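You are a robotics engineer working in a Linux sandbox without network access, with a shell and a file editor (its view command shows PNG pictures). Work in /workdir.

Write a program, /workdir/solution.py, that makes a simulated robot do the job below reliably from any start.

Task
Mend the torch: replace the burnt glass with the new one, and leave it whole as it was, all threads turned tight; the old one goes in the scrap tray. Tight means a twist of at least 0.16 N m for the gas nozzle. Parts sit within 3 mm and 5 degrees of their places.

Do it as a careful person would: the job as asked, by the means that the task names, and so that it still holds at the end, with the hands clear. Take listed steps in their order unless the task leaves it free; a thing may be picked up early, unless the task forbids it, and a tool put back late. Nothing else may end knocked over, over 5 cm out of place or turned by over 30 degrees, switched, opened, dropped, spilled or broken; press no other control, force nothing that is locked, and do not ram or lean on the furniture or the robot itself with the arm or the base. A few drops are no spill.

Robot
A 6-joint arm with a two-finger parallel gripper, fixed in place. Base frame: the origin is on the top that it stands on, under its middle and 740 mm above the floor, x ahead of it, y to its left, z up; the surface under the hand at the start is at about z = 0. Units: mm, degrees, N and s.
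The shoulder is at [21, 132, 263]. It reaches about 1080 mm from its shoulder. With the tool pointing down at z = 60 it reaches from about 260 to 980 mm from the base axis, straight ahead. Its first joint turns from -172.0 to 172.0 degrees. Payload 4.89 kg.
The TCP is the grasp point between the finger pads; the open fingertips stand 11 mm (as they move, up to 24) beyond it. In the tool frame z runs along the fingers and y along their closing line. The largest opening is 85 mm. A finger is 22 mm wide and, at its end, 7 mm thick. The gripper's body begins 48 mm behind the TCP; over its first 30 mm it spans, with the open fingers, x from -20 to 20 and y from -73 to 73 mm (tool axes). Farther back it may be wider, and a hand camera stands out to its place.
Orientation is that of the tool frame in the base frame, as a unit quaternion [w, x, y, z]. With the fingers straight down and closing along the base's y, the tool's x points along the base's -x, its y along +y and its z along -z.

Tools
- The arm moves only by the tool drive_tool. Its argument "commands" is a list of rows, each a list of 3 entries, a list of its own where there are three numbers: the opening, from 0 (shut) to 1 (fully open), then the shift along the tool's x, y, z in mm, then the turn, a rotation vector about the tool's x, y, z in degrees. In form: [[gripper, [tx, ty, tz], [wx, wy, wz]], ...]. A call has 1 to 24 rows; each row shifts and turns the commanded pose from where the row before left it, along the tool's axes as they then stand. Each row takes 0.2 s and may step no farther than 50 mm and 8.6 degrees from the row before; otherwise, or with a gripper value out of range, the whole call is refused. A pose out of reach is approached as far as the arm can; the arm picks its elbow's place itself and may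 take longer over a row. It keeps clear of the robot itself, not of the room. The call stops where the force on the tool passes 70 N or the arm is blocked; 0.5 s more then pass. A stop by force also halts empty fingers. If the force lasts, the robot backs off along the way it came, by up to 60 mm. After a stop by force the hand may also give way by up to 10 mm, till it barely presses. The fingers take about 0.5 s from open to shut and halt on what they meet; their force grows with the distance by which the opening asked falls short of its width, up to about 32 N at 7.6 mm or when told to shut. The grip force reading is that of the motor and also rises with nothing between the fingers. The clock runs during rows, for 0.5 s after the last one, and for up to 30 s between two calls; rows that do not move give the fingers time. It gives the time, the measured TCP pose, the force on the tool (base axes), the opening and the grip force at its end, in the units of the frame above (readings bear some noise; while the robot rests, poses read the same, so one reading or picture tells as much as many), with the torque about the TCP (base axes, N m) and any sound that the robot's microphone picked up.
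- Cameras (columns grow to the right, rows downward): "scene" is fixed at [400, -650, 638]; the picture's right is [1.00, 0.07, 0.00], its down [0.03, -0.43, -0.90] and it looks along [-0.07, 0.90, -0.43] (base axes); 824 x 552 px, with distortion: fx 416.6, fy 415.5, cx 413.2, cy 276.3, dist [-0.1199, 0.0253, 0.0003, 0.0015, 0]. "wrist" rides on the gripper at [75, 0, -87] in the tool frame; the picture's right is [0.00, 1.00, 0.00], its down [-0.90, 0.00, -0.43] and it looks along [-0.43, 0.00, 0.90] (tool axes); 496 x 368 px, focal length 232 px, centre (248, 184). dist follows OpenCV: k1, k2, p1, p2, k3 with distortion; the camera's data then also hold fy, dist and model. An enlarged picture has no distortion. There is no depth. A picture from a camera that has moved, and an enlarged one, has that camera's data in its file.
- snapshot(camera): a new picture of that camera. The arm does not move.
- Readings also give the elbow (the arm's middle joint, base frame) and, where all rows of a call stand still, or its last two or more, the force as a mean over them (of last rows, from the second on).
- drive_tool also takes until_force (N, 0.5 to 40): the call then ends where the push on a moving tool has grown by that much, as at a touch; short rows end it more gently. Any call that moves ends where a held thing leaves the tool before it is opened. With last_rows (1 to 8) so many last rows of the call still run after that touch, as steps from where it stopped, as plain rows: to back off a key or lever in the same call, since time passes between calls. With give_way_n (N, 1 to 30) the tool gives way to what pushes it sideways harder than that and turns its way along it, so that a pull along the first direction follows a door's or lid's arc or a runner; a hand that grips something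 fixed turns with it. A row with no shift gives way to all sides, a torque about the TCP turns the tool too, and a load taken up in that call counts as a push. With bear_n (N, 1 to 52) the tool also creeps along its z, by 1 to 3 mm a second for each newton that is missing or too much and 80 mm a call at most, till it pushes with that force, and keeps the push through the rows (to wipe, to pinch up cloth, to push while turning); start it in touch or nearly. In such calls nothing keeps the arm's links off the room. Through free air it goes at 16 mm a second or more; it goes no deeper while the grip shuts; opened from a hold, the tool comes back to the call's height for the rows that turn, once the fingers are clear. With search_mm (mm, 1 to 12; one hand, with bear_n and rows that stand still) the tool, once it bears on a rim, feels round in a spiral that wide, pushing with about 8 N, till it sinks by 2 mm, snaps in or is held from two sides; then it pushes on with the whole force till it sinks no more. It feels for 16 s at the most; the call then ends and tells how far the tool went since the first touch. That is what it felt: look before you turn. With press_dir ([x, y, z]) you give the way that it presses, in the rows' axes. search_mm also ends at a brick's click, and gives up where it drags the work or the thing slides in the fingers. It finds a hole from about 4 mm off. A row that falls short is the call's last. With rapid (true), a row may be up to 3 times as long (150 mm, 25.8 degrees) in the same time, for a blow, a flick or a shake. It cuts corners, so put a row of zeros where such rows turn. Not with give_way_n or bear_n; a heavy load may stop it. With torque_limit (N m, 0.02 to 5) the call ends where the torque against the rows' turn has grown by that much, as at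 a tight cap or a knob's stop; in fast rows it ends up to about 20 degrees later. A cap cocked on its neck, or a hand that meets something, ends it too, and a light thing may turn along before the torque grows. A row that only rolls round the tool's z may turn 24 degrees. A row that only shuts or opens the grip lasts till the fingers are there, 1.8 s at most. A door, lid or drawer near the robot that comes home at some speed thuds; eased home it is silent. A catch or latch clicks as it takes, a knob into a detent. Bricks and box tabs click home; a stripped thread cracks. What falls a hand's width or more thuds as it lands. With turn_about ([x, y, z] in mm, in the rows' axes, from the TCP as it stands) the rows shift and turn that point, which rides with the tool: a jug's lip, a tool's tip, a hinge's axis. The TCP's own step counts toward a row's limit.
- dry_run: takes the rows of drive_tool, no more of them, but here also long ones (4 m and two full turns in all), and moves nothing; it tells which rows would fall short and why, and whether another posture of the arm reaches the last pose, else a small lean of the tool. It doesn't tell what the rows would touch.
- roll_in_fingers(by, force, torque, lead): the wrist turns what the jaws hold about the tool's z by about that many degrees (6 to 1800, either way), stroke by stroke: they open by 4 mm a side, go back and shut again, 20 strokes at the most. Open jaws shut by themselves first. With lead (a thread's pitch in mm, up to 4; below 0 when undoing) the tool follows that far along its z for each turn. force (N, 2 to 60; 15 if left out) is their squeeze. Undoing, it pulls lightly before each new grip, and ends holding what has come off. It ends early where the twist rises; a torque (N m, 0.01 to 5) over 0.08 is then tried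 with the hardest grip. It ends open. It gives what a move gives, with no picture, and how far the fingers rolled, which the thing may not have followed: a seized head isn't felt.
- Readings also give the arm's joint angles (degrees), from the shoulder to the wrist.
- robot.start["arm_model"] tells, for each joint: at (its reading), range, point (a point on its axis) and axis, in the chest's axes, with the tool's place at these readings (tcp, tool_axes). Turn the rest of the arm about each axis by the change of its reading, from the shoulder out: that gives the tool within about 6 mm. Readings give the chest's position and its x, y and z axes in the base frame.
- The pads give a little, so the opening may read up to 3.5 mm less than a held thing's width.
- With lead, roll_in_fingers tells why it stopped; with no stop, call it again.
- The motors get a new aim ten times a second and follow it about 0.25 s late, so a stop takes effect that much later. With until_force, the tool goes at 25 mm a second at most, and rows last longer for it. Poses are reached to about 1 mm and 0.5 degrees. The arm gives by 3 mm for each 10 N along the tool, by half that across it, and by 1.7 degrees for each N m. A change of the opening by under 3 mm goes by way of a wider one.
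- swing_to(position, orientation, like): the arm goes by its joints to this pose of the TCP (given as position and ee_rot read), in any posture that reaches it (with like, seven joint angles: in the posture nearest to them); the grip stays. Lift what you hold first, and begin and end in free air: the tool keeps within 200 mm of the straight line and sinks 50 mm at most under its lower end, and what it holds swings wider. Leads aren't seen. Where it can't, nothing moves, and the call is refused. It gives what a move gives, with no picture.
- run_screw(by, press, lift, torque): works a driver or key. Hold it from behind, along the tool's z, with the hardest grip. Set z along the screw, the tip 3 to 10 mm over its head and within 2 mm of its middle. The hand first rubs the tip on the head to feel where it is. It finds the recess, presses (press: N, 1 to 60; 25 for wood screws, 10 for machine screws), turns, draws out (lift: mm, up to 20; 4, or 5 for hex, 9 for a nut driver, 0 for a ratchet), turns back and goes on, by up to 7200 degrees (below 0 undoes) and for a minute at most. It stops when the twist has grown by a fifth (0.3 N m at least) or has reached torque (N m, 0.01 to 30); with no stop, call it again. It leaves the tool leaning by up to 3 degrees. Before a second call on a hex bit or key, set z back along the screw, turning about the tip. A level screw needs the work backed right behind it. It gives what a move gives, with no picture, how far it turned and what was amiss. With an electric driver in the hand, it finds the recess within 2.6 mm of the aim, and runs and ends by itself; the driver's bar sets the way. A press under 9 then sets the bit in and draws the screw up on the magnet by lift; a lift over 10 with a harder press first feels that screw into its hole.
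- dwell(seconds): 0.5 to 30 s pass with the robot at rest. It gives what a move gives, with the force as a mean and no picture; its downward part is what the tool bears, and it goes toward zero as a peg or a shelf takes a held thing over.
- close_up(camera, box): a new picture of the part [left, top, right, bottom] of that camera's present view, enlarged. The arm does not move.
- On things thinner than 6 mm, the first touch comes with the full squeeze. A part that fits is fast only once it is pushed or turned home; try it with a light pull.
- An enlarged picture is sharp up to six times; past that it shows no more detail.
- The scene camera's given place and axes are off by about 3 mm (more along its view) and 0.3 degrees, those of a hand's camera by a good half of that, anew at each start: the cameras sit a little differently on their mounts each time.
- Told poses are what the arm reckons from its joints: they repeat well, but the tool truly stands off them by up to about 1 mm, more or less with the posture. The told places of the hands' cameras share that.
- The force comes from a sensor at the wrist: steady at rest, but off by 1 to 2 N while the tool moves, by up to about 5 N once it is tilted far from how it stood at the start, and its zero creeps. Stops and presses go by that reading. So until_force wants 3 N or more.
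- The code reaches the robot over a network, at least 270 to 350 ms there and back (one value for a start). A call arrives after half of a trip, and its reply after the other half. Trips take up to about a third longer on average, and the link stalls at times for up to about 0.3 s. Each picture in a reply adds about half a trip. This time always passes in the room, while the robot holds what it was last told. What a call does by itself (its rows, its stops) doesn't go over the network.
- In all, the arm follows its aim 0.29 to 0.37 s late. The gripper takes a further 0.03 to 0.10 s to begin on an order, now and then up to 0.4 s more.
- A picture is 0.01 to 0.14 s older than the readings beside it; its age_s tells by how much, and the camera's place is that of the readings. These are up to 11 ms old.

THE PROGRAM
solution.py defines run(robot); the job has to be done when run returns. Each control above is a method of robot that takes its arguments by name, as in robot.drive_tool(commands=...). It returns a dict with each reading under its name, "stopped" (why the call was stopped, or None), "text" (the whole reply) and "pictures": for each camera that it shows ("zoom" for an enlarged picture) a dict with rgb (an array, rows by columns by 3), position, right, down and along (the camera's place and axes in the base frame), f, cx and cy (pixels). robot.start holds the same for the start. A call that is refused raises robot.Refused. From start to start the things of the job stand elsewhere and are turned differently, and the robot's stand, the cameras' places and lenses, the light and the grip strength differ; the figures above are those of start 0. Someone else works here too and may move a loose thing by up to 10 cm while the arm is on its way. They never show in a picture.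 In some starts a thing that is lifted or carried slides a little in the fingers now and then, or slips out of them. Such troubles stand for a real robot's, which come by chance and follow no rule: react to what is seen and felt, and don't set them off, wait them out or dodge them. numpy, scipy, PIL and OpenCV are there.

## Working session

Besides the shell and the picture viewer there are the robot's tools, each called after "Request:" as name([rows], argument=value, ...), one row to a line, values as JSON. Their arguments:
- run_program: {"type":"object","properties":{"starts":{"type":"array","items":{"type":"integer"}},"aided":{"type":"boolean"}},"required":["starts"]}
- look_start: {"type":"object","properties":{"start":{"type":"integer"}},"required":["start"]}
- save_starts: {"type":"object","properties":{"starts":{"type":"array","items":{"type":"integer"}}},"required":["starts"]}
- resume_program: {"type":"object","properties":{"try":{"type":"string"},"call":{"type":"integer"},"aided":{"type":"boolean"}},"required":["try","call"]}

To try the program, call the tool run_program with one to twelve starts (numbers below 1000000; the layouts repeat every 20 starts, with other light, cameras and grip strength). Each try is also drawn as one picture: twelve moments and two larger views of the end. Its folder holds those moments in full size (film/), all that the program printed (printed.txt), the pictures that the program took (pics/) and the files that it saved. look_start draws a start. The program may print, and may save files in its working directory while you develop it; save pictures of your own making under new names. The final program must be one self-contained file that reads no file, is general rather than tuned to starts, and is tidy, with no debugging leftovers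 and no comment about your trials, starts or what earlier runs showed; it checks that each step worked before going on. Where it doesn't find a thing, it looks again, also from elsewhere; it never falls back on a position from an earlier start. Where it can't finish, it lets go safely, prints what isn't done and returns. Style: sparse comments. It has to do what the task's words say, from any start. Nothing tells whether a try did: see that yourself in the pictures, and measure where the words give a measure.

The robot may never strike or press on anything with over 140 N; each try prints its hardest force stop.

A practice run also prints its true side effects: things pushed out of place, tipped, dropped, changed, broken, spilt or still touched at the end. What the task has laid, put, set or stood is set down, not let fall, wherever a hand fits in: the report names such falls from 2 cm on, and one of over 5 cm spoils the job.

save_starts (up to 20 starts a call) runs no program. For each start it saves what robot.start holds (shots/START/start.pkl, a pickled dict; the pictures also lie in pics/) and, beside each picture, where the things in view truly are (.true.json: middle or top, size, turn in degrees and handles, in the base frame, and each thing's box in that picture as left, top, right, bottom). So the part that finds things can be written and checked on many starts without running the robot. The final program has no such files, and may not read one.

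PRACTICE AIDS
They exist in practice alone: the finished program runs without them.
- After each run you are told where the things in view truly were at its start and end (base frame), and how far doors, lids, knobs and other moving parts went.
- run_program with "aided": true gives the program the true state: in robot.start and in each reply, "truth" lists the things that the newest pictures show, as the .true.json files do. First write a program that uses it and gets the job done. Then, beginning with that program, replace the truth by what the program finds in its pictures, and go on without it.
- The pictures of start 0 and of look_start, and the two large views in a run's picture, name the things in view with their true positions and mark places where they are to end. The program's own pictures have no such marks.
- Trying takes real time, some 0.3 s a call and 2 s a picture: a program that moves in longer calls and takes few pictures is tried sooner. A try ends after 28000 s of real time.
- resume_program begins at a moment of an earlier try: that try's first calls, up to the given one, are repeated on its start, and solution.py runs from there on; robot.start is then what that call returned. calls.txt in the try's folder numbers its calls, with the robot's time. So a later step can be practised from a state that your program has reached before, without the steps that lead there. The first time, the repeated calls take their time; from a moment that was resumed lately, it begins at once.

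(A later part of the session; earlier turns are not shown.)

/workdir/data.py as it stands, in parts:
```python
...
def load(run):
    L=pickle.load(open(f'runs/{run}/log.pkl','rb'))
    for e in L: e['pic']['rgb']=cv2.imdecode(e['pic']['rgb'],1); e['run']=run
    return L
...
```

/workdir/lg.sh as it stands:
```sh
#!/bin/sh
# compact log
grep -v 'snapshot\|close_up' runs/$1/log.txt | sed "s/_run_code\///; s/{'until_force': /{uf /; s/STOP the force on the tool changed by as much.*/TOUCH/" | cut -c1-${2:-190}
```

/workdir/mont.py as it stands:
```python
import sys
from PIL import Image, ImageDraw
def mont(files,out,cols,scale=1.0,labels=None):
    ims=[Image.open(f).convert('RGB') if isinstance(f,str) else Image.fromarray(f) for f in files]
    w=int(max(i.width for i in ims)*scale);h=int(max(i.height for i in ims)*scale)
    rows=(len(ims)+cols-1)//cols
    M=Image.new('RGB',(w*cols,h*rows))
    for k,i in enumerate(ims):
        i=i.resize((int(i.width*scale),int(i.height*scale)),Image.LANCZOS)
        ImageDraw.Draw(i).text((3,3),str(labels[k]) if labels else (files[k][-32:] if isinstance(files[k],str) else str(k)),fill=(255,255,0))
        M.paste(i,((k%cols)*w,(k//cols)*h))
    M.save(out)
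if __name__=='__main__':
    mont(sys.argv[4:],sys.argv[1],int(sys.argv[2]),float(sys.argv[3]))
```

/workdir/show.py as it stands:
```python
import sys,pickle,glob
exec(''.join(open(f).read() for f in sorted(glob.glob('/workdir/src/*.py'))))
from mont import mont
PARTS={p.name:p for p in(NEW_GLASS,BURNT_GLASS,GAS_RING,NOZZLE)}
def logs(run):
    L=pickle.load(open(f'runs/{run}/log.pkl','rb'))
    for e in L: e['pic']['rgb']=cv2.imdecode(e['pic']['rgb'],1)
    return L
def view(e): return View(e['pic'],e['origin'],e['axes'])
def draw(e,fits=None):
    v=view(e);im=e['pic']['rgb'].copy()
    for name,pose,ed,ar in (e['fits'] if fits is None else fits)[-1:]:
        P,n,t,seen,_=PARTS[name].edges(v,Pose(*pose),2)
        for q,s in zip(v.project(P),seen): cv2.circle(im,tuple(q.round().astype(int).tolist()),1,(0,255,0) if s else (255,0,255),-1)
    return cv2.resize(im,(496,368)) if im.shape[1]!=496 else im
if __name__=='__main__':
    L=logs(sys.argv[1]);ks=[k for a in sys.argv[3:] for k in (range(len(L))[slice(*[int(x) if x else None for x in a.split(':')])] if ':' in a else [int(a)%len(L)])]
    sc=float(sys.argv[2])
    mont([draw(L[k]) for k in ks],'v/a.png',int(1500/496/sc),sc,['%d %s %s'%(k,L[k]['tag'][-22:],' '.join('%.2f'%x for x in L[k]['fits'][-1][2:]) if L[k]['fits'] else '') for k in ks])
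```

```bash
cd /workdir && ./lg.sh 029_start74 400 | sed "s/{'stopped in row[^}]*}//" | awk '($1+0>=190 && $1+0<=208) || ($1+0>=318 && $1+0<=356) {p=1} ($1+0>208 && $1+0<318 || $1+0>356){p=0} p' | cut -c1-150; python3 show.py 029_start74 0.75 1 3 59 61 95 102 104 121
```

```text
190 392.7 fit_in/take/pick/move 2  [-21.4, 386.8, 70.6] j7 18.4 F [-0.1, -0.7, 0.3] Tz 0.01 w 47.2  
191 395.7 fit_in/take/pick/move 10 {uf 6} [-14.9, 403.1, 28.5] j7 17.4 F [0.1, -0.5, 0.3] Tz 0.01 w 47.2  
    fit 59 new glass [-13.72 405.25  15.72] lean 90.1 e 0.89 a 0.91 ([-14.0, 405.0, 15.0], 90)
193 397.9 take/pick/close_on/grip 2  [-15.0, 403.0, 28.7] j7 17.4 F [-0.5, -1.1, 0.6] Tz 0.0 w 28.8  
194 399.3 fit_in/take/pick/move 1 {uf 10} [-15.2, 402.1, 40.7] j7 17.4 F [-0.1, 0.0, -0.2] Tz -0.01 w 28.8  
    fit 60 new glass [-14.1  404.58  27.24] lean 90.0 e 0.89 a 0.92 ([-14.0, 405.0, 27.0], 90)
196 402.1 carry/travel/rise/move 5  [-15.3, 402.0, 140.5] j7 17.5 F [0.3, -0.1, -0.4] Tz 0.01 w 28.8  
197 407.8 right/carry/travel/move 24  [519.4, 328.3, 140.0] j7 29.9 F [-0.1, -0.1, -0.3] Tz -0.01 w 28.8  
198 409.1 right/carry/travel/move 2  [520.5, 325.0, 140.4] j7 29.8 F [0.1, -0.1, -0.5] Tz 0.02 w 28.8  
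199 411.9 fit_in/take/right/move 9  [519.8, 324.3, 141.4] j7 11.4 F [-1.7, -5.9, 0.1] Tz -0.55 w 28.8  
200 413.8 take/right/set_down/move 5  [532.6, 323.3, 51.6] j7 11.0 F [0.2, -4.4, 0.9] Tz -0.51 w 28.8  
201 415.1 take/right/set_down/move 1 {uf 5} [532.4, 323.3, 49.9] j7 11.0 F [1.5, -3.3, -1.5] Tz -0.41 w 28.8  STOP stopped in row 1: the force on the 
    fit 61 new glass [521.97 324.77  47.01] lean 14.3 e 0.85 a 0.91 ([522.0, 325.0, 47.0], 14)
203 417.5 right/set_down/rise/move 4  [532.6, 323.6, 138.6] j7 11.0 F [1.6, -3.5, -1.8] Tz -0.42 w 28.8  
204 418.9 take/right/rise/move 2  [532.6, 323.6, 149.9] j7 11.2 F [1.4, -3.7, -2.3] Tz -0.45 w 28.8  
205 421.6 fit_in/take/right/move 9  [532.6, 323.7, 149.8] j7 29.5 F [0.1, -0.5, -0.6] Tz 0.0 w 28.8  
206 423.1 park/carry/travel/move 3  [484.6, 299.9, 139.0] j7 30.1 F [0.8, -0.2, -0.6] Tz 0.0 w 28.8  
    fit 62 new glass [482.   300.27 128.31] lean 74.4 e 0.95 a 0.96 ([482.0, 301.0, 128.0], 74)
318 607.5 take/pick/close_on/grip 2  [349.8, 5.3, 27.9] j7 149.8 F [1.3, -1.7, -0.4] Tz -0.19 w 29.2  
319 609.0 fit_in/take/pick/move 1 {uf 10} [349.4, 5.4, 38.9] j7 149.5 F [0.9, -2.1, -1.6] Tz -0.22 w 29.2  
    fit 94 brass gas ring [342.37   2.29  19.64] lean 178.9 e 0.81 a 0.94 ([343.0, 2.0, 20.0], 180)
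321 611.7 carry/travel/rise/move 5  [349.5, 5.5, 153.2] j7 149.5 F [1.5, -2.0, -1.6] Tz -0.22 w 29.2  
322 617.5 right/carry/travel/move 24  [520.1, 325.1, 151.3] j7 30.1 F [1.0, -0.9, -0.7] Tz -0.01 w 29.2  
323 620.0 fit_in/take/right/move 8  [520.5, 325.0, 152.2] j7 13.5 F [0.9, -3.4, -1.9] Tz -0.4 w 29.2  
324 621.9 take/right/set_down/move 5  [538.3, 322.1, 57.3] j7 13.1 F [1.1, -3.4, -1.8] Tz -0.4 w 29.2  
325 623.6 take/right/set_down/move 1 {uf 5} [538.2, 322.2, 38.1] j7 13.1 F [1.3, -3.8, -1.7] Tz -0.43 w 29.2  
326 625.5 take/right/set_down/move 15 {uf 4} [538.7, 322.4, 34.9] j7 13.1 F [1.2, -3.4, -1.4] Tz -0.39 w 29.2  STOP stopped in row 5: the force on the
327 627.0 right/set_down/let_go/grip 2  [538.6, 322.3, 34.9] j7 13.1 F [1.1, -3.5, -1.2] Tz -0.4 w 47.5  
328 628.5 take/right/set_down/move 3  [586.4, 315.0, 69.7] j7 12.2 F [-0.4, -4.2, -1.5] Tz -0.45 w 47.5  
329 630.0 take/right/rise/move 3  [587.1, 315.4, 150.2] j7 12.3 F [1.1, -3.8, -1.3] Tz -0.45 w 47.5  
330 632.6 fit_in/take/right/move 8  [586.7, 315.6, 150.3] j7 26.9 F [0.2, -1.0, 0.0] Tz 0.0 w 47.5  
331 634.5 find/look_from/rise/move 5  [586.3, 315.7, 320.1] j7 26.6 F [0.3, -0.8, -0.2] Tz -0.01 w 47.5  
332 636.5 take/find/look_from/move 5  [519.2, 325.6, 320.4] j7 0.1 F [0.8, -0.9, -0.1] Tz -0.01 w 47.5  
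    fit 96 brass gas ring [519.17 313.32   5.71] lean 90.3 e 0.66 a 0.88 ([518.0, 313.0, 15.0], 90)
    fit 97 brass gas ring [538.09 141.01   5.99] lean 179.7 e 0.12 a 0.57 ([518.0, 313.0, 15.0], 90)
    fit 98 brass gas ring [578.44 140.37  -0.36] lean 99.7 e 0.43 a 0.76 ([518.0, 313.0, 15.0], 90)
337 dry every row is in reach
338 645.2 close_in/inspect/travel/move 5  [517.0, 313.6, 199.7] j7 28.4 F [0.8, -0.5, 0.1] Tz 0.01 w 47.5  
339 647.0 close_in/inspect/travel/move 4  [517.4, 313.7, 78.8] j7 28.5 F [0.5, -0.6, 0.4] Tz 0.0 w 47.5  
    fit 99 brass gas ring [518.13 312.53  14.78] lean 90.5 e 0.58 a 0.88 ([518.0, 313.0, 15.0], 90)
    fit 99 brass gas ring [513.67 313.13  14.74] lean 90.8 e 0.35 a 0.82 ([518.0, 313.0, 15.0], 90)
341 649.3 fit_in/take/pick/move 2  [515.6, 313.0, 72.7] j7 28.8 F [0.6, -0.2, 0.2] Tz -0.01 w 47.5  
342 652.0 fit_in/take/pick/move 9 {uf 6} [516.0, 313.1, 27.7] j7 28.5 F [1.0, -0.7, 0.1] Tz 0.0 w 47.5  
    fit 100 brass gas ring [518.28 312.49  14.91] lean 90.2 e 0.53 a 0.90 ([518.0, 313.0, 15.0], 90)
344 654.5 take/pick/close_on/grip 2  [515.8, 313.1, 27.8] j7 28.5 F [0.5, -0.9, 0.5] Tz -0.01 w 29.5  
345 655.9 fit_in/take/pick/move 1 {uf 10} [515.3, 313.0, 39.7] j7 28.2 F [0.4, -1.0, -0.9] Tz -0.01 w 29.5  
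    fit 101 brass gas ring [517.86 312.67  26.42] lean 90.2 e 0.49 a 0.94 ([518.0, 313.0, 27.0], 90)
    fit 101 brass gas ring [517.86 312.67  26.42] lean 90.2 e 0.49 a 0.94 ([518.0, 313.0, 27.0], 90)
347 661.2 right/carry/travel/move 5  [519.8, 324.9, 151.9] j7 30.5 F [0.6, -0.6, -1.0] Tz -0.01 w 29.5  
348 663.9 fit_in/take/right/move 9  [520.3, 325.0, 152.0] j7 11.1 F [1.6, -3.6, -1.8] Tz -0.45 w 29.5  
349 665.8 take/right/set_down/move 5  [529.4, 323.5, 57.2] j7 11.2 F [0.3, -4.7, 1.3] Tz -0.49 w 29.5  
350 666.9 take/right/set_down/move 1 {uf 5} [529.7, 323.4, 58.0] j7 11.2 F [-2.2, -6.3, 1.4] Tz -0.7 w 29.5  STOP stopped in row 1: the force on the t
    fit 102 brass gas ring [519.6  324.84  48.8 ] lean 30.1 e 0.83 a 0.95 ([520.0, 325.0, 49.0], 30)
352 669.6 right/set_down/rise/move 5  [530.2, 324.3, 149.3] j7 11.1 F [0.9, -3.5, -2.2] Tz -0.44 w 29.5  
353 672.3 fit_in/take/right/move 9  [530.1, 323.9, 149.3] j7 29.2 F [0.6, -0.5, -0.3] Tz 0.0 w 29.5  
354 676.1 park/carry/travel/move 14  [423.3, 10.6, 152.4] j7 30.1 F [0.7, -0.4, -0.9] Tz 0.0 w 29.5  
    fit 103 brass gas ring [425.02   8.52 139.14] lean 90.6 e 0.57 a 0.95 ([425.0, 9.0, 140.0], 90)
    fit 103 brass gas ring [425.02   8.51 139.14] lean 90.6 e 0.57 a 0.95 ([425.0, 9.0, 140.0], 90)
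```

View /workdir/v/a.png

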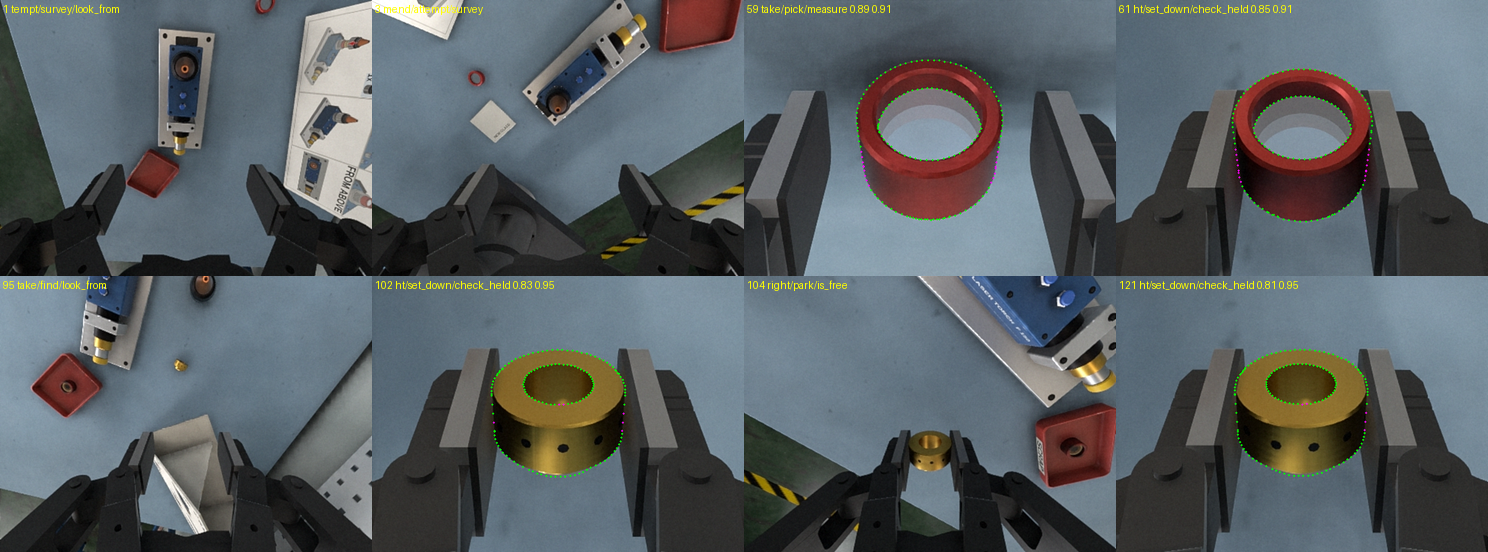

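```bash
cd /workdir && cat > t22.py <<'EOF'
import pickle,glob,re,numpy as np
for d in sorted(glob.glob('runs/0[12][0-9]_start*')):
    try: pr=open(d+'/printed.txt').read().split('\n'); log=open(d+'/log.txt').read().split('\n')
    except Exception: continue
    ev=[(l,i>0 and pr[i-1].startswith('FORCED')) for i,l in enumerate(pr) if 'slipped out' in l]
    if not ev or int(d[5:8])<19: continue
    L=pickle.load(open(d+'/log.pkl','rb'))
    drops=[];prev=''
    for l in log:
        if l[:1].isdigit() and ' w ' in l:
            if ' w 0.0' in l and ' w 0.0' not in prev: drops.append(l)
            prev=l
    for (l,forced),dl in zip(ev,drops):
        name=re.search(r': the (.*) slipped',l).group(1); n=int(dl.split()[0]); pos=np.array(eval(re.search(r'\[[^\]]*\]',dl).group(0)))
        before=[e['truth'].get(name) for e in L if e['n']<=n][-1]
        after=[e['truth'][name] for e in L if e['n']>n and e['truth'].get(name) and e['truth'][name]['centre']!=before['centre']]
        if after:
            c=np.array(after[0]['centre']); print('F' if forced else 'N',name[:5],d[5:],'z%3.0f'%pos[2],'went %4.0f'%np.hypot(*(c-pos)[:2]),'rest z %.0f tilt %s'%(c[2],after[0]['tilt']))
EOF
python3 t22.py | sort -k1,2 -s | awk '{k=$1" "$2; o[k]=o[k]" "$(NF-5)"/"$NF} END{for(k in o) print k":"o[k]}' | sort; ./lg.sh 029_start79 400 | sed "s/{'stopped in row[^}]*}//" | grep -v "^    fit\|dry" | awk '$1>=72' | grep -v look_from | head -30 | cut -c1-150; python3 show.py 029_start70 0.75 22 23 2 3 4 5 -3 -1
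```

```text
F brass: 43/90 68/0 75/18 52/0 61/180 61/180 114/90 28/0 55/0 31/0 67/0 53/0 65/180 625/32 156/180 1526/90
F burnt: 4/0 26/0 25/0 16/0 29/90 106/0 175/90 24/0 17/0 43/180 30/0 78/0 23/0 37/0 92/0 128/26 87/0 17/0 82/0
F gas: 101/113 70/0 158/114 200/114 52/96 126/114 128/112 99/114 51/0
F new: 71/0 105/90 68/0 12/0 77/0 67/90 29/0 126/0 43/0 116/0 81/0 99/90 159/0 82/0 98/0 84/0 95/90 73/0 458/90
N brass: 61/180 178/0 8/18 2/0 89/0
N burnt: 1/18 18/90
N gas: 80/114 104/114 72/114 14/0 10/114 9/0 11/114 156/114 39/114
N new: 23/0 11/90 51/0
    calib [ 244.5  -630.32  115.83] [-1.68  0.08 -4.22] [ 0.08 -0.07 -0.01]
72 171.8 take_off/take/pick/move 1 {uf 10} [244.9, -630.3, 136.6] j7 0.1 F [0.0, -0.1, -1.6] Tz 0.0 w 29.9  
73 173.2 carry/travel/rise/move 2  [244.9, -631.0, 155.5] j7 0.3 F [-0.4, -0.1, -1.0] Tz -0.02 w 29.9  
74 176.7 park/carry/travel/move 9  [360.5, -633.2, 155.5] j7 0.0 F [-0.1, -0.6, -0.6] Tz -0.01 w 0.0 {'heard': 'thud, thud'} 
75 177.9 park/carry/travel/move 1  [360.5, -633.2, 155.5] j7 0.0 F [-0.4, -0.3, -0.6] Tz -0.02 w 0.0  
76 179.5 attempt/free_hand/let_go/grip 2  [360.5, -633.2, 155.5] j7 0.0 F [-0.2, -0.2, -0.8] Tz 0.0 w 47.6  
77 180.8 attempt/free_hand/rise/move 2  [360.4, -632.8, 200.3] j7 -2.5 F [0.3, 0.6, -1.0] Tz -0.02 w 47.6  
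106 252.9 close_in/inspect/travel/move 7  [245.9, -487.7, 199.7] j7 3.5 F [0.7, -0.2, -0.2] Tz 0.06 w 47.6  
107 254.7 close_in/inspect/travel/move 4  [245.8, -488.0, 78.6] j7 3.5 F [0.6, 0.6, 0.4] Tz 0.05 w 47.6  
118 277.2 close_in/inspect/travel/move 7  [225.5, -488.2, 199.7] j7 -19.4 F [0.2, -0.3, 0.5] Tz 0.02 w 47.6  
119 278.9 close_in/inspect/travel/move 4  [225.8, -488.3, 72.6] j7 -19.6 F [0.8, -0.1, 0.5] Tz 0.07 w 47.6  
137 315.8 close_in/inspect/travel/move 4  [244.6, -429.3, 200.4] j7 8.7 F [-0.2, -0.1, -0.3] Tz 0.0 w 47.6  
138 317.5 close_in/inspect/travel/move 4  [245.7, -429.4, 87.7] j7 8.9 F [-0.3, -0.6, 0.2] Tz 0.0 w 47.6  
141 320.8 inspect/travel/rise/move 4  [246.5, -429.0, 200.3] j7 9.0 F [-0.6, 0.0, -1.4] Tz 0.01 w 47.6  
142 323.1 close_in/inspect/travel/move 7  [243.8, -492.3, 200.0] j7 3.4 F [0.9, 0.7, -0.3] Tz 0.05 w 47.6  
143 324.9 close_in/inspect/travel/move 4  [244.5, -491.7, 83.6] j7 3.9 F [0.3, 0.2, -0.2] Tz 0.03 w 47.6  
154 342.9 close_in/inspect/travel/move 7  [245.9, -430.3, 86.6] j7 7.6 F [-0.6, -0.3, -0.7] Tz 0.01 w 47.6  
157 346.2 inspect/travel/rise/move 4  [245.7, -429.6, 200.5] j7 8.0 F [-0.9, -0.4, -0.8] Tz -0.01 w 47.6  
158 347.7 close_in/inspect/travel/move 3  [245.2, -452.0, 199.9] j7 6.5 F [-0.3, 0.4, -0.7] Tz -0.01 w 47.6  
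159 349.5 close_in/inspect/travel/move 4  [244.9, -451.7, 93.8] j7 7.0 F [-0.8, -0.1, -0.4] Tz -0.01 w 47.6  
161 351.7 take_off/take/pick/move 2  [244.2, -450.7, 72.0] j7 6.6 F [-0.4, -0.4, -0.2] Tz 0.0 w 47.6  
162 354.6 take_off/take/pick/move 9 {uf 6} [244.3, -450.1, 33.6] j7 6.4 F [-0.3, 0.0, 0.1] Tz 0.01 w 47.6  STOP stopped in row 9: the force on the too
163 356.6 attempt/free_hand/rise/move 5  [243.1, -449.5, 199.5] j7 6.8 F [0.1, -0.4, -0.5] Tz -0.02 w 47.6  
180 385.4 close_in/inspect/travel/move 24  [252.7, -517.4, 209.5] j7 -152.0 F [0.6, 0.1, 0.2] Tz 0.05 w 47.6  
181 387.3 close_in/inspect/travel/move 4  [254.2, -521.2, 200.0] j7 -164.8 F [0.1, 0.0, -0.7] Tz 0.0 w 47.6  
182 389.7 close_in/inspect/travel/move 4  [259.4, -518.2, 87.8] j7 -166.2 F [15.6, 12.3, 31.3] Tz 0.14 w 51.3  
194 411.9 close_in/inspect/travel/move 7  [241.4, -519.9, 199.3] j7 4.8 F [0.8, 0.4, 0.1] Tz 0.05 w 47.1  
195 413.8 close_in/inspect/travel/move 4  [241.4, -519.2, 87.6] j7 5.1 F [0.3, 2.3, 12.0] Tz 0.08 w 47.6  
221 461.4 close_in/inspect/travel/move 7  [242.6, -520.1, 200.2] j7 3.9 F [0.4, 0.0, 0.5] Tz 0.02 w 47.1  
222 463.3 close_in/inspect/travel/move 4  [242.7, -520.0, 87.6] j7 4.2 F [-0.3, 7.6, 24.5] Tz 0.03 w 48.3  
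```

```bash
cd /workdir && cat build.sh && wc -l src/*.py && cat src/00_base.py src/10_view.py
```

```text
#!/bin/sh
cd /workdir
cat src/*.py > solution.py
[ "$1" = final ] || cat devtail.py $2 >> solution.py
python3 -m py_compile solution.py && wc -l solution.py
  122 src/00_base.py
  123 src/10_view.py
  220 src/20_parts.py
   22 src/25_shapes.py
  179 src/30_arm.py
   62 src/40_eyes.py
  596 src/50_job.py
 1324 total
"""Replace the protective glass of the laser torch.

Base frame, mm and degrees. A part's pose is the middle of its foot and its axis.
"""
from collections import namedtuple
from contextlib import suppress
from itertools import chain

import cv2
import numpy as np
from scipy import ndimage
from scipy.optimize import least_squares
from scipy.spatial.transform import Rotation

UP = np.array([0.0, 0.0, 1.0])
ZERO = np.zeros(3)
DOWN = np.diag([-1.0, 1.0, -1.0])

HIGH = 320          # the fingers clear everything on the bench
OVER = 200          # the fingers clear the whole torch
NEAR = 60           # close looks are taken from this far behind a grasp
REACH = (260, 980)
HIGH_REACH = (400, 960)
WRIST_LIMIT = 160
PITCH = 1.5
TIGHT = 0.3         # N m
THREAD = 4.7        # how far the nozzle sinks as it is screwed on
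TRAY_SIZE, TRAY_FLOOR, TRAY_RIM = np.array([100, 130]), 4, 25

# The torch as blocks, measured from its neck: first and last x, half width, top.
TORCH = ((-60, 200, 55, 10), (-46, 130, 30, 70), (45, 85, 9, 80), (130, 215, 21, 62))
NECK_RADIUS, NECK_TOP = 24, 88

Pose = namedtuple("Pose", "foot axis")
Fit = namedtuple("Fit", "pose edges area")


class Mishap(Exception):
    """The step went wrong and can be begun again."""


class Trouble(Exception):
    """The job can't go on."""


def unit(v):
    return v / np.maximum(np.linalg.norm(v, axis=-1, keepdims=True), 1e-9)


def turn(vector):
    return Rotation.from_rotvec(np.array(vector, float), degrees=True).as_matrix()


def turn_vector(matrix):
    return Rotation.from_matrix(matrix).as_rotvec(degrees=True)


def angle(a, b):
    return np.degrees(np.arccos(np.clip(unit(a) @ unit(b), -1, 1)))


def align(a, b):
    """The least rotation that takes direction a to b."""
    normal = np.cross(a, b)
    if np.linalg.norm(normal) < 1e-9:
        normal = np.cross(a, [1, 0.3, 0.1])
    return turn(unit(normal) * angle(a, b))


def wrap(degrees):
    return (degrees + 180) % 360 - 180


def heading(degrees):
    return np.array([np.cos(np.radians(degrees)), np.sin(np.radians(degrees)), 0.0])


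def bearing(v):
    return np.degrees(np.arctan2(v[1], v[0]))


def facing(direction):
    """The tool pointing down, with its camera side toward that direction."""
    return turn(UP * (bearing(direction) - 180)) @ DOWN


def toppled(pose):
    return angle(pose.axis, UP) > 35


def pitch(axis):
    """How far an axis in the tool's frame leans from upright toward the camera."""
    return np.degrees(np.arctan2(axis[0], -axis[2]))


def at(point, z):
    return np.array([point[0], point[1], z], float)


def apart(a, b):
    return np.hypot(a[..., 0] - b[..., 0], a[..., 1] - b[..., 1])


def ramp(x, zero, one):
    return np.clip((x - zero) / (one - zero), 0, 1)


def grid(centre, half, pitch):
    """A square of points on the table."""
    x, y = np.meshgrid(*[np.arange(-half, half + 1, pitch)] * 2)
    return np.stack([centre[0] + x, centre[1] + y, np.zeros(x.shape)], -1)


def peaks(points, score, spacing, count):
    """The points of a grid with the highest positive scores, kept that far apart."""
    for _ in range(count):
        if score.max() > 0:
            best = points.reshape(-1, 3)[score.argmax()]
            score = score * (apart(points, best) >= spacing)
            yield best


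# ---------------------------------------------------------------- pictures

def camera_axes(picture):
    return np.c_[picture["right"], picture["down"], picture["along"]]


class Blob:
    """The least rectangle round some level points."""

    def __init__(self, points):
        centre, sides, slope = cv2.minAreaRect(points[:, :2].astype(np.float32))
        order = np.argsort(sides)
        self.centre, self.sides = at(centre, points[0, 2]), np.array(sides)[order]
        self.axes = np.array([heading(slope), heading(slope + 90)])[order]

    def depth(self, points):
        """How far inside the points are."""
        return (self.sides / 2 - np.abs((points - self.centre) @ self.axes.T)).min(-1)


class View:
    """A picture with the place and axes of its camera."""

    def __init__(self, picture, origin, axes):
        self.origin, self.axes = np.array(origin, float), axes
        self.focal = np.array([picture["f"], picture.get("fy", picture["f"])])
        self.centre = np.array([picture["cx"], picture["cy"]]) - 0.5
        self.dist = np.array(picture.get("dist", np.zeros(5)), float)
        self.rgb = cv2.GaussianBlur(picture["rgb"].astype(np.float32), (0, 0), 0.7)
        self.size = np.array(self.rgb.shape[1::-1])
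        self.colour = colour_maps(self.rgb)

    def project(self, points):
        local = (np.asarray(points, float) - self.origin) @ self.axes
        flat = local[..., :2] / np.maximum(local[..., 2:], 1e-3)
        if self.dist.any():
            k1, k2, p1, p2, k3 = self.dist
            x, y = np.moveaxis(np.clip(flat, -3, 3), -1, 0)
            rr = x * x + y * y
            gain = 1 + rr * (k1 + rr * (k2 + rr * k3))
            flat = np.stack([x * gain + 2 * p1 * x * y + p2 * (rr + 2 * x * x),
                             y * gain + 2 * p2 * x * y + p1 * (rr + 2 * y * y)], -1)
        return np.clip(flat * self.focal + self.centre, -1e4, 1e4)

    def rays(self, pixels):
        flat = (np.asarray(pixels, float) - self.centre) / self.focal
        if self.dist.any():
            flat = cv2.undistortPoints(flat.reshape(-1, 1, 2), np.eye(3), self.dist).reshape(flat.shape)
        return unit(np.concatenate([flat, np.ones_like(flat[..., :1])], -1)) @ self.axes.T

    def on_plane(self, pixels, z):
        rays = self.rays(pixels)
        return self.origin + rays * (z - self.origin[2]) / np.minimum(rays[..., 2:], -1e-3)

    def shows(self, pixels, margin=0):
        return ((pixels >= margin) & (pixels <= self.size - 1 - margin)).all(-1)

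    def end_on(self, pose):
        return abs(unit(self.origin - pose.foot) @ pose.axis) > np.cos(np.radians(15))

    def mm_per_pixel(self, point):
        return (point - self.origin) @ self.axes[:, 2] / self.focal[0]

    def match(self, colour, points):
        """How well the picture has that colour at a two-dimensional array of points."""
        ahead = unit(points - self.origin) @ self.axes[:, 2] > 0.4
        return sample(self.colour[colour], self.project(points)) * ahead

    def blobs(self, colour, z):
        """The patches of a colour, measured as if they lay at height z."""
        mask = (self.colour[colour] > 0.4).astype(np.uint8)
        mask = cv2.morphologyEx(mask, cv2.MORPH_CLOSE, np.ones((3, 3)))
        for contour in cv2.findContours(mask, cv2.RETR_EXTERNAL, cv2.CHAIN_APPROX_NONE)[0]:
            if len(contour) >= 8:
                yield Blob(self.on_plane(contour[:, 0], z))


def sample(image, pixels):
    """The image at a two-dimensional array of pixels; zero outside."""
    return cv2.remap(image, pixels.astype(np.float32), None, cv2.INTER_LINEAR)


def table_round(views, point, half):
    """The share of a square round the point in which any of the views shows table."""
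    return np.max([view.match("table", grid(point, half, 6)) for view in views], 0).mean()


def colour_maps(rgb):
    """For each material, how well each pixel matches it (0 to 1)."""
    hue, sat, value = cv2.split(cv2.cvtColor(rgb, cv2.COLOR_RGB2HSV))
    hue = wrap(hue - 120) + 120
    sat = sat * value / (value + 12)
    bright = max(np.percentile(value[::4, ::4], 70), 70)

    def band(low, high, soft):
        return ramp(hue, low - soft, low + soft) * ramp(hue, high + soft, high - soft)

    maps = {
        "red": band(-30, 13, 4) * ramp(sat, 0.15, 0.4),
        "bright copper": band(11, 34, 3) * ramp(sat, 0.15, 0.4),
        "dull copper": band(8, 42, 4) * ramp(sat, 0.04, 0.18) * ramp(value / bright, 0.85, 0.62),
        "brass": band(32, 75, 3) * ramp(sat, 0.12, 0.35),
        "tan": band(17, 45, 4) * ramp(sat, 0.2, 0.4),
        "blue": band(195, 245, 6) * ramp(sat, 0.4, 0.52),
        "table": band(172, 240, 8) * ramp(sat, 0.04, 0.09) * ramp(sat, 0.5, 0.42)
        * ramp(value / bright, 0.3, 0.45),
        "pale": ramp(sat, 0.22, 0.14) * (1 - band(172, 240, 8) * ramp(sat, 0.05, 0.11))
        * ramp(value / bright, 0.55, 0.8),
        "black": ramp(value / bright, 0.62, 0.35) * ramp(sat * value, 35, 20),
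    }
    maps["copper"] = np.maximum(maps["bright copper"], maps["dull copper"])
    shade = 1.5 * np.log(value + 10)
    maps["brass bore"] = maps["brass"] - shade
    maps["copper bore"] = maps["copper"] - shade
    maps["ember"] = maps["red"] * ramp(value / bright, 1.5, 0.65)
    maps["rust"] = np.minimum(maps["red"] + maps["tan"], 1)
    maps["pane"] = ramp(sat, 0.42, 0.3) * ramp(value / bright, 0.25, 0.45)
    maps["soot"] = np.maximum(maps["tan"], maps["black"])
    maps["dark"] = ramp(value / bright, 2, 0)
    maps["clear"] = np.zeros_like(value)
    return {name: image.astype(np.float32) for name, image in maps.items()}
```

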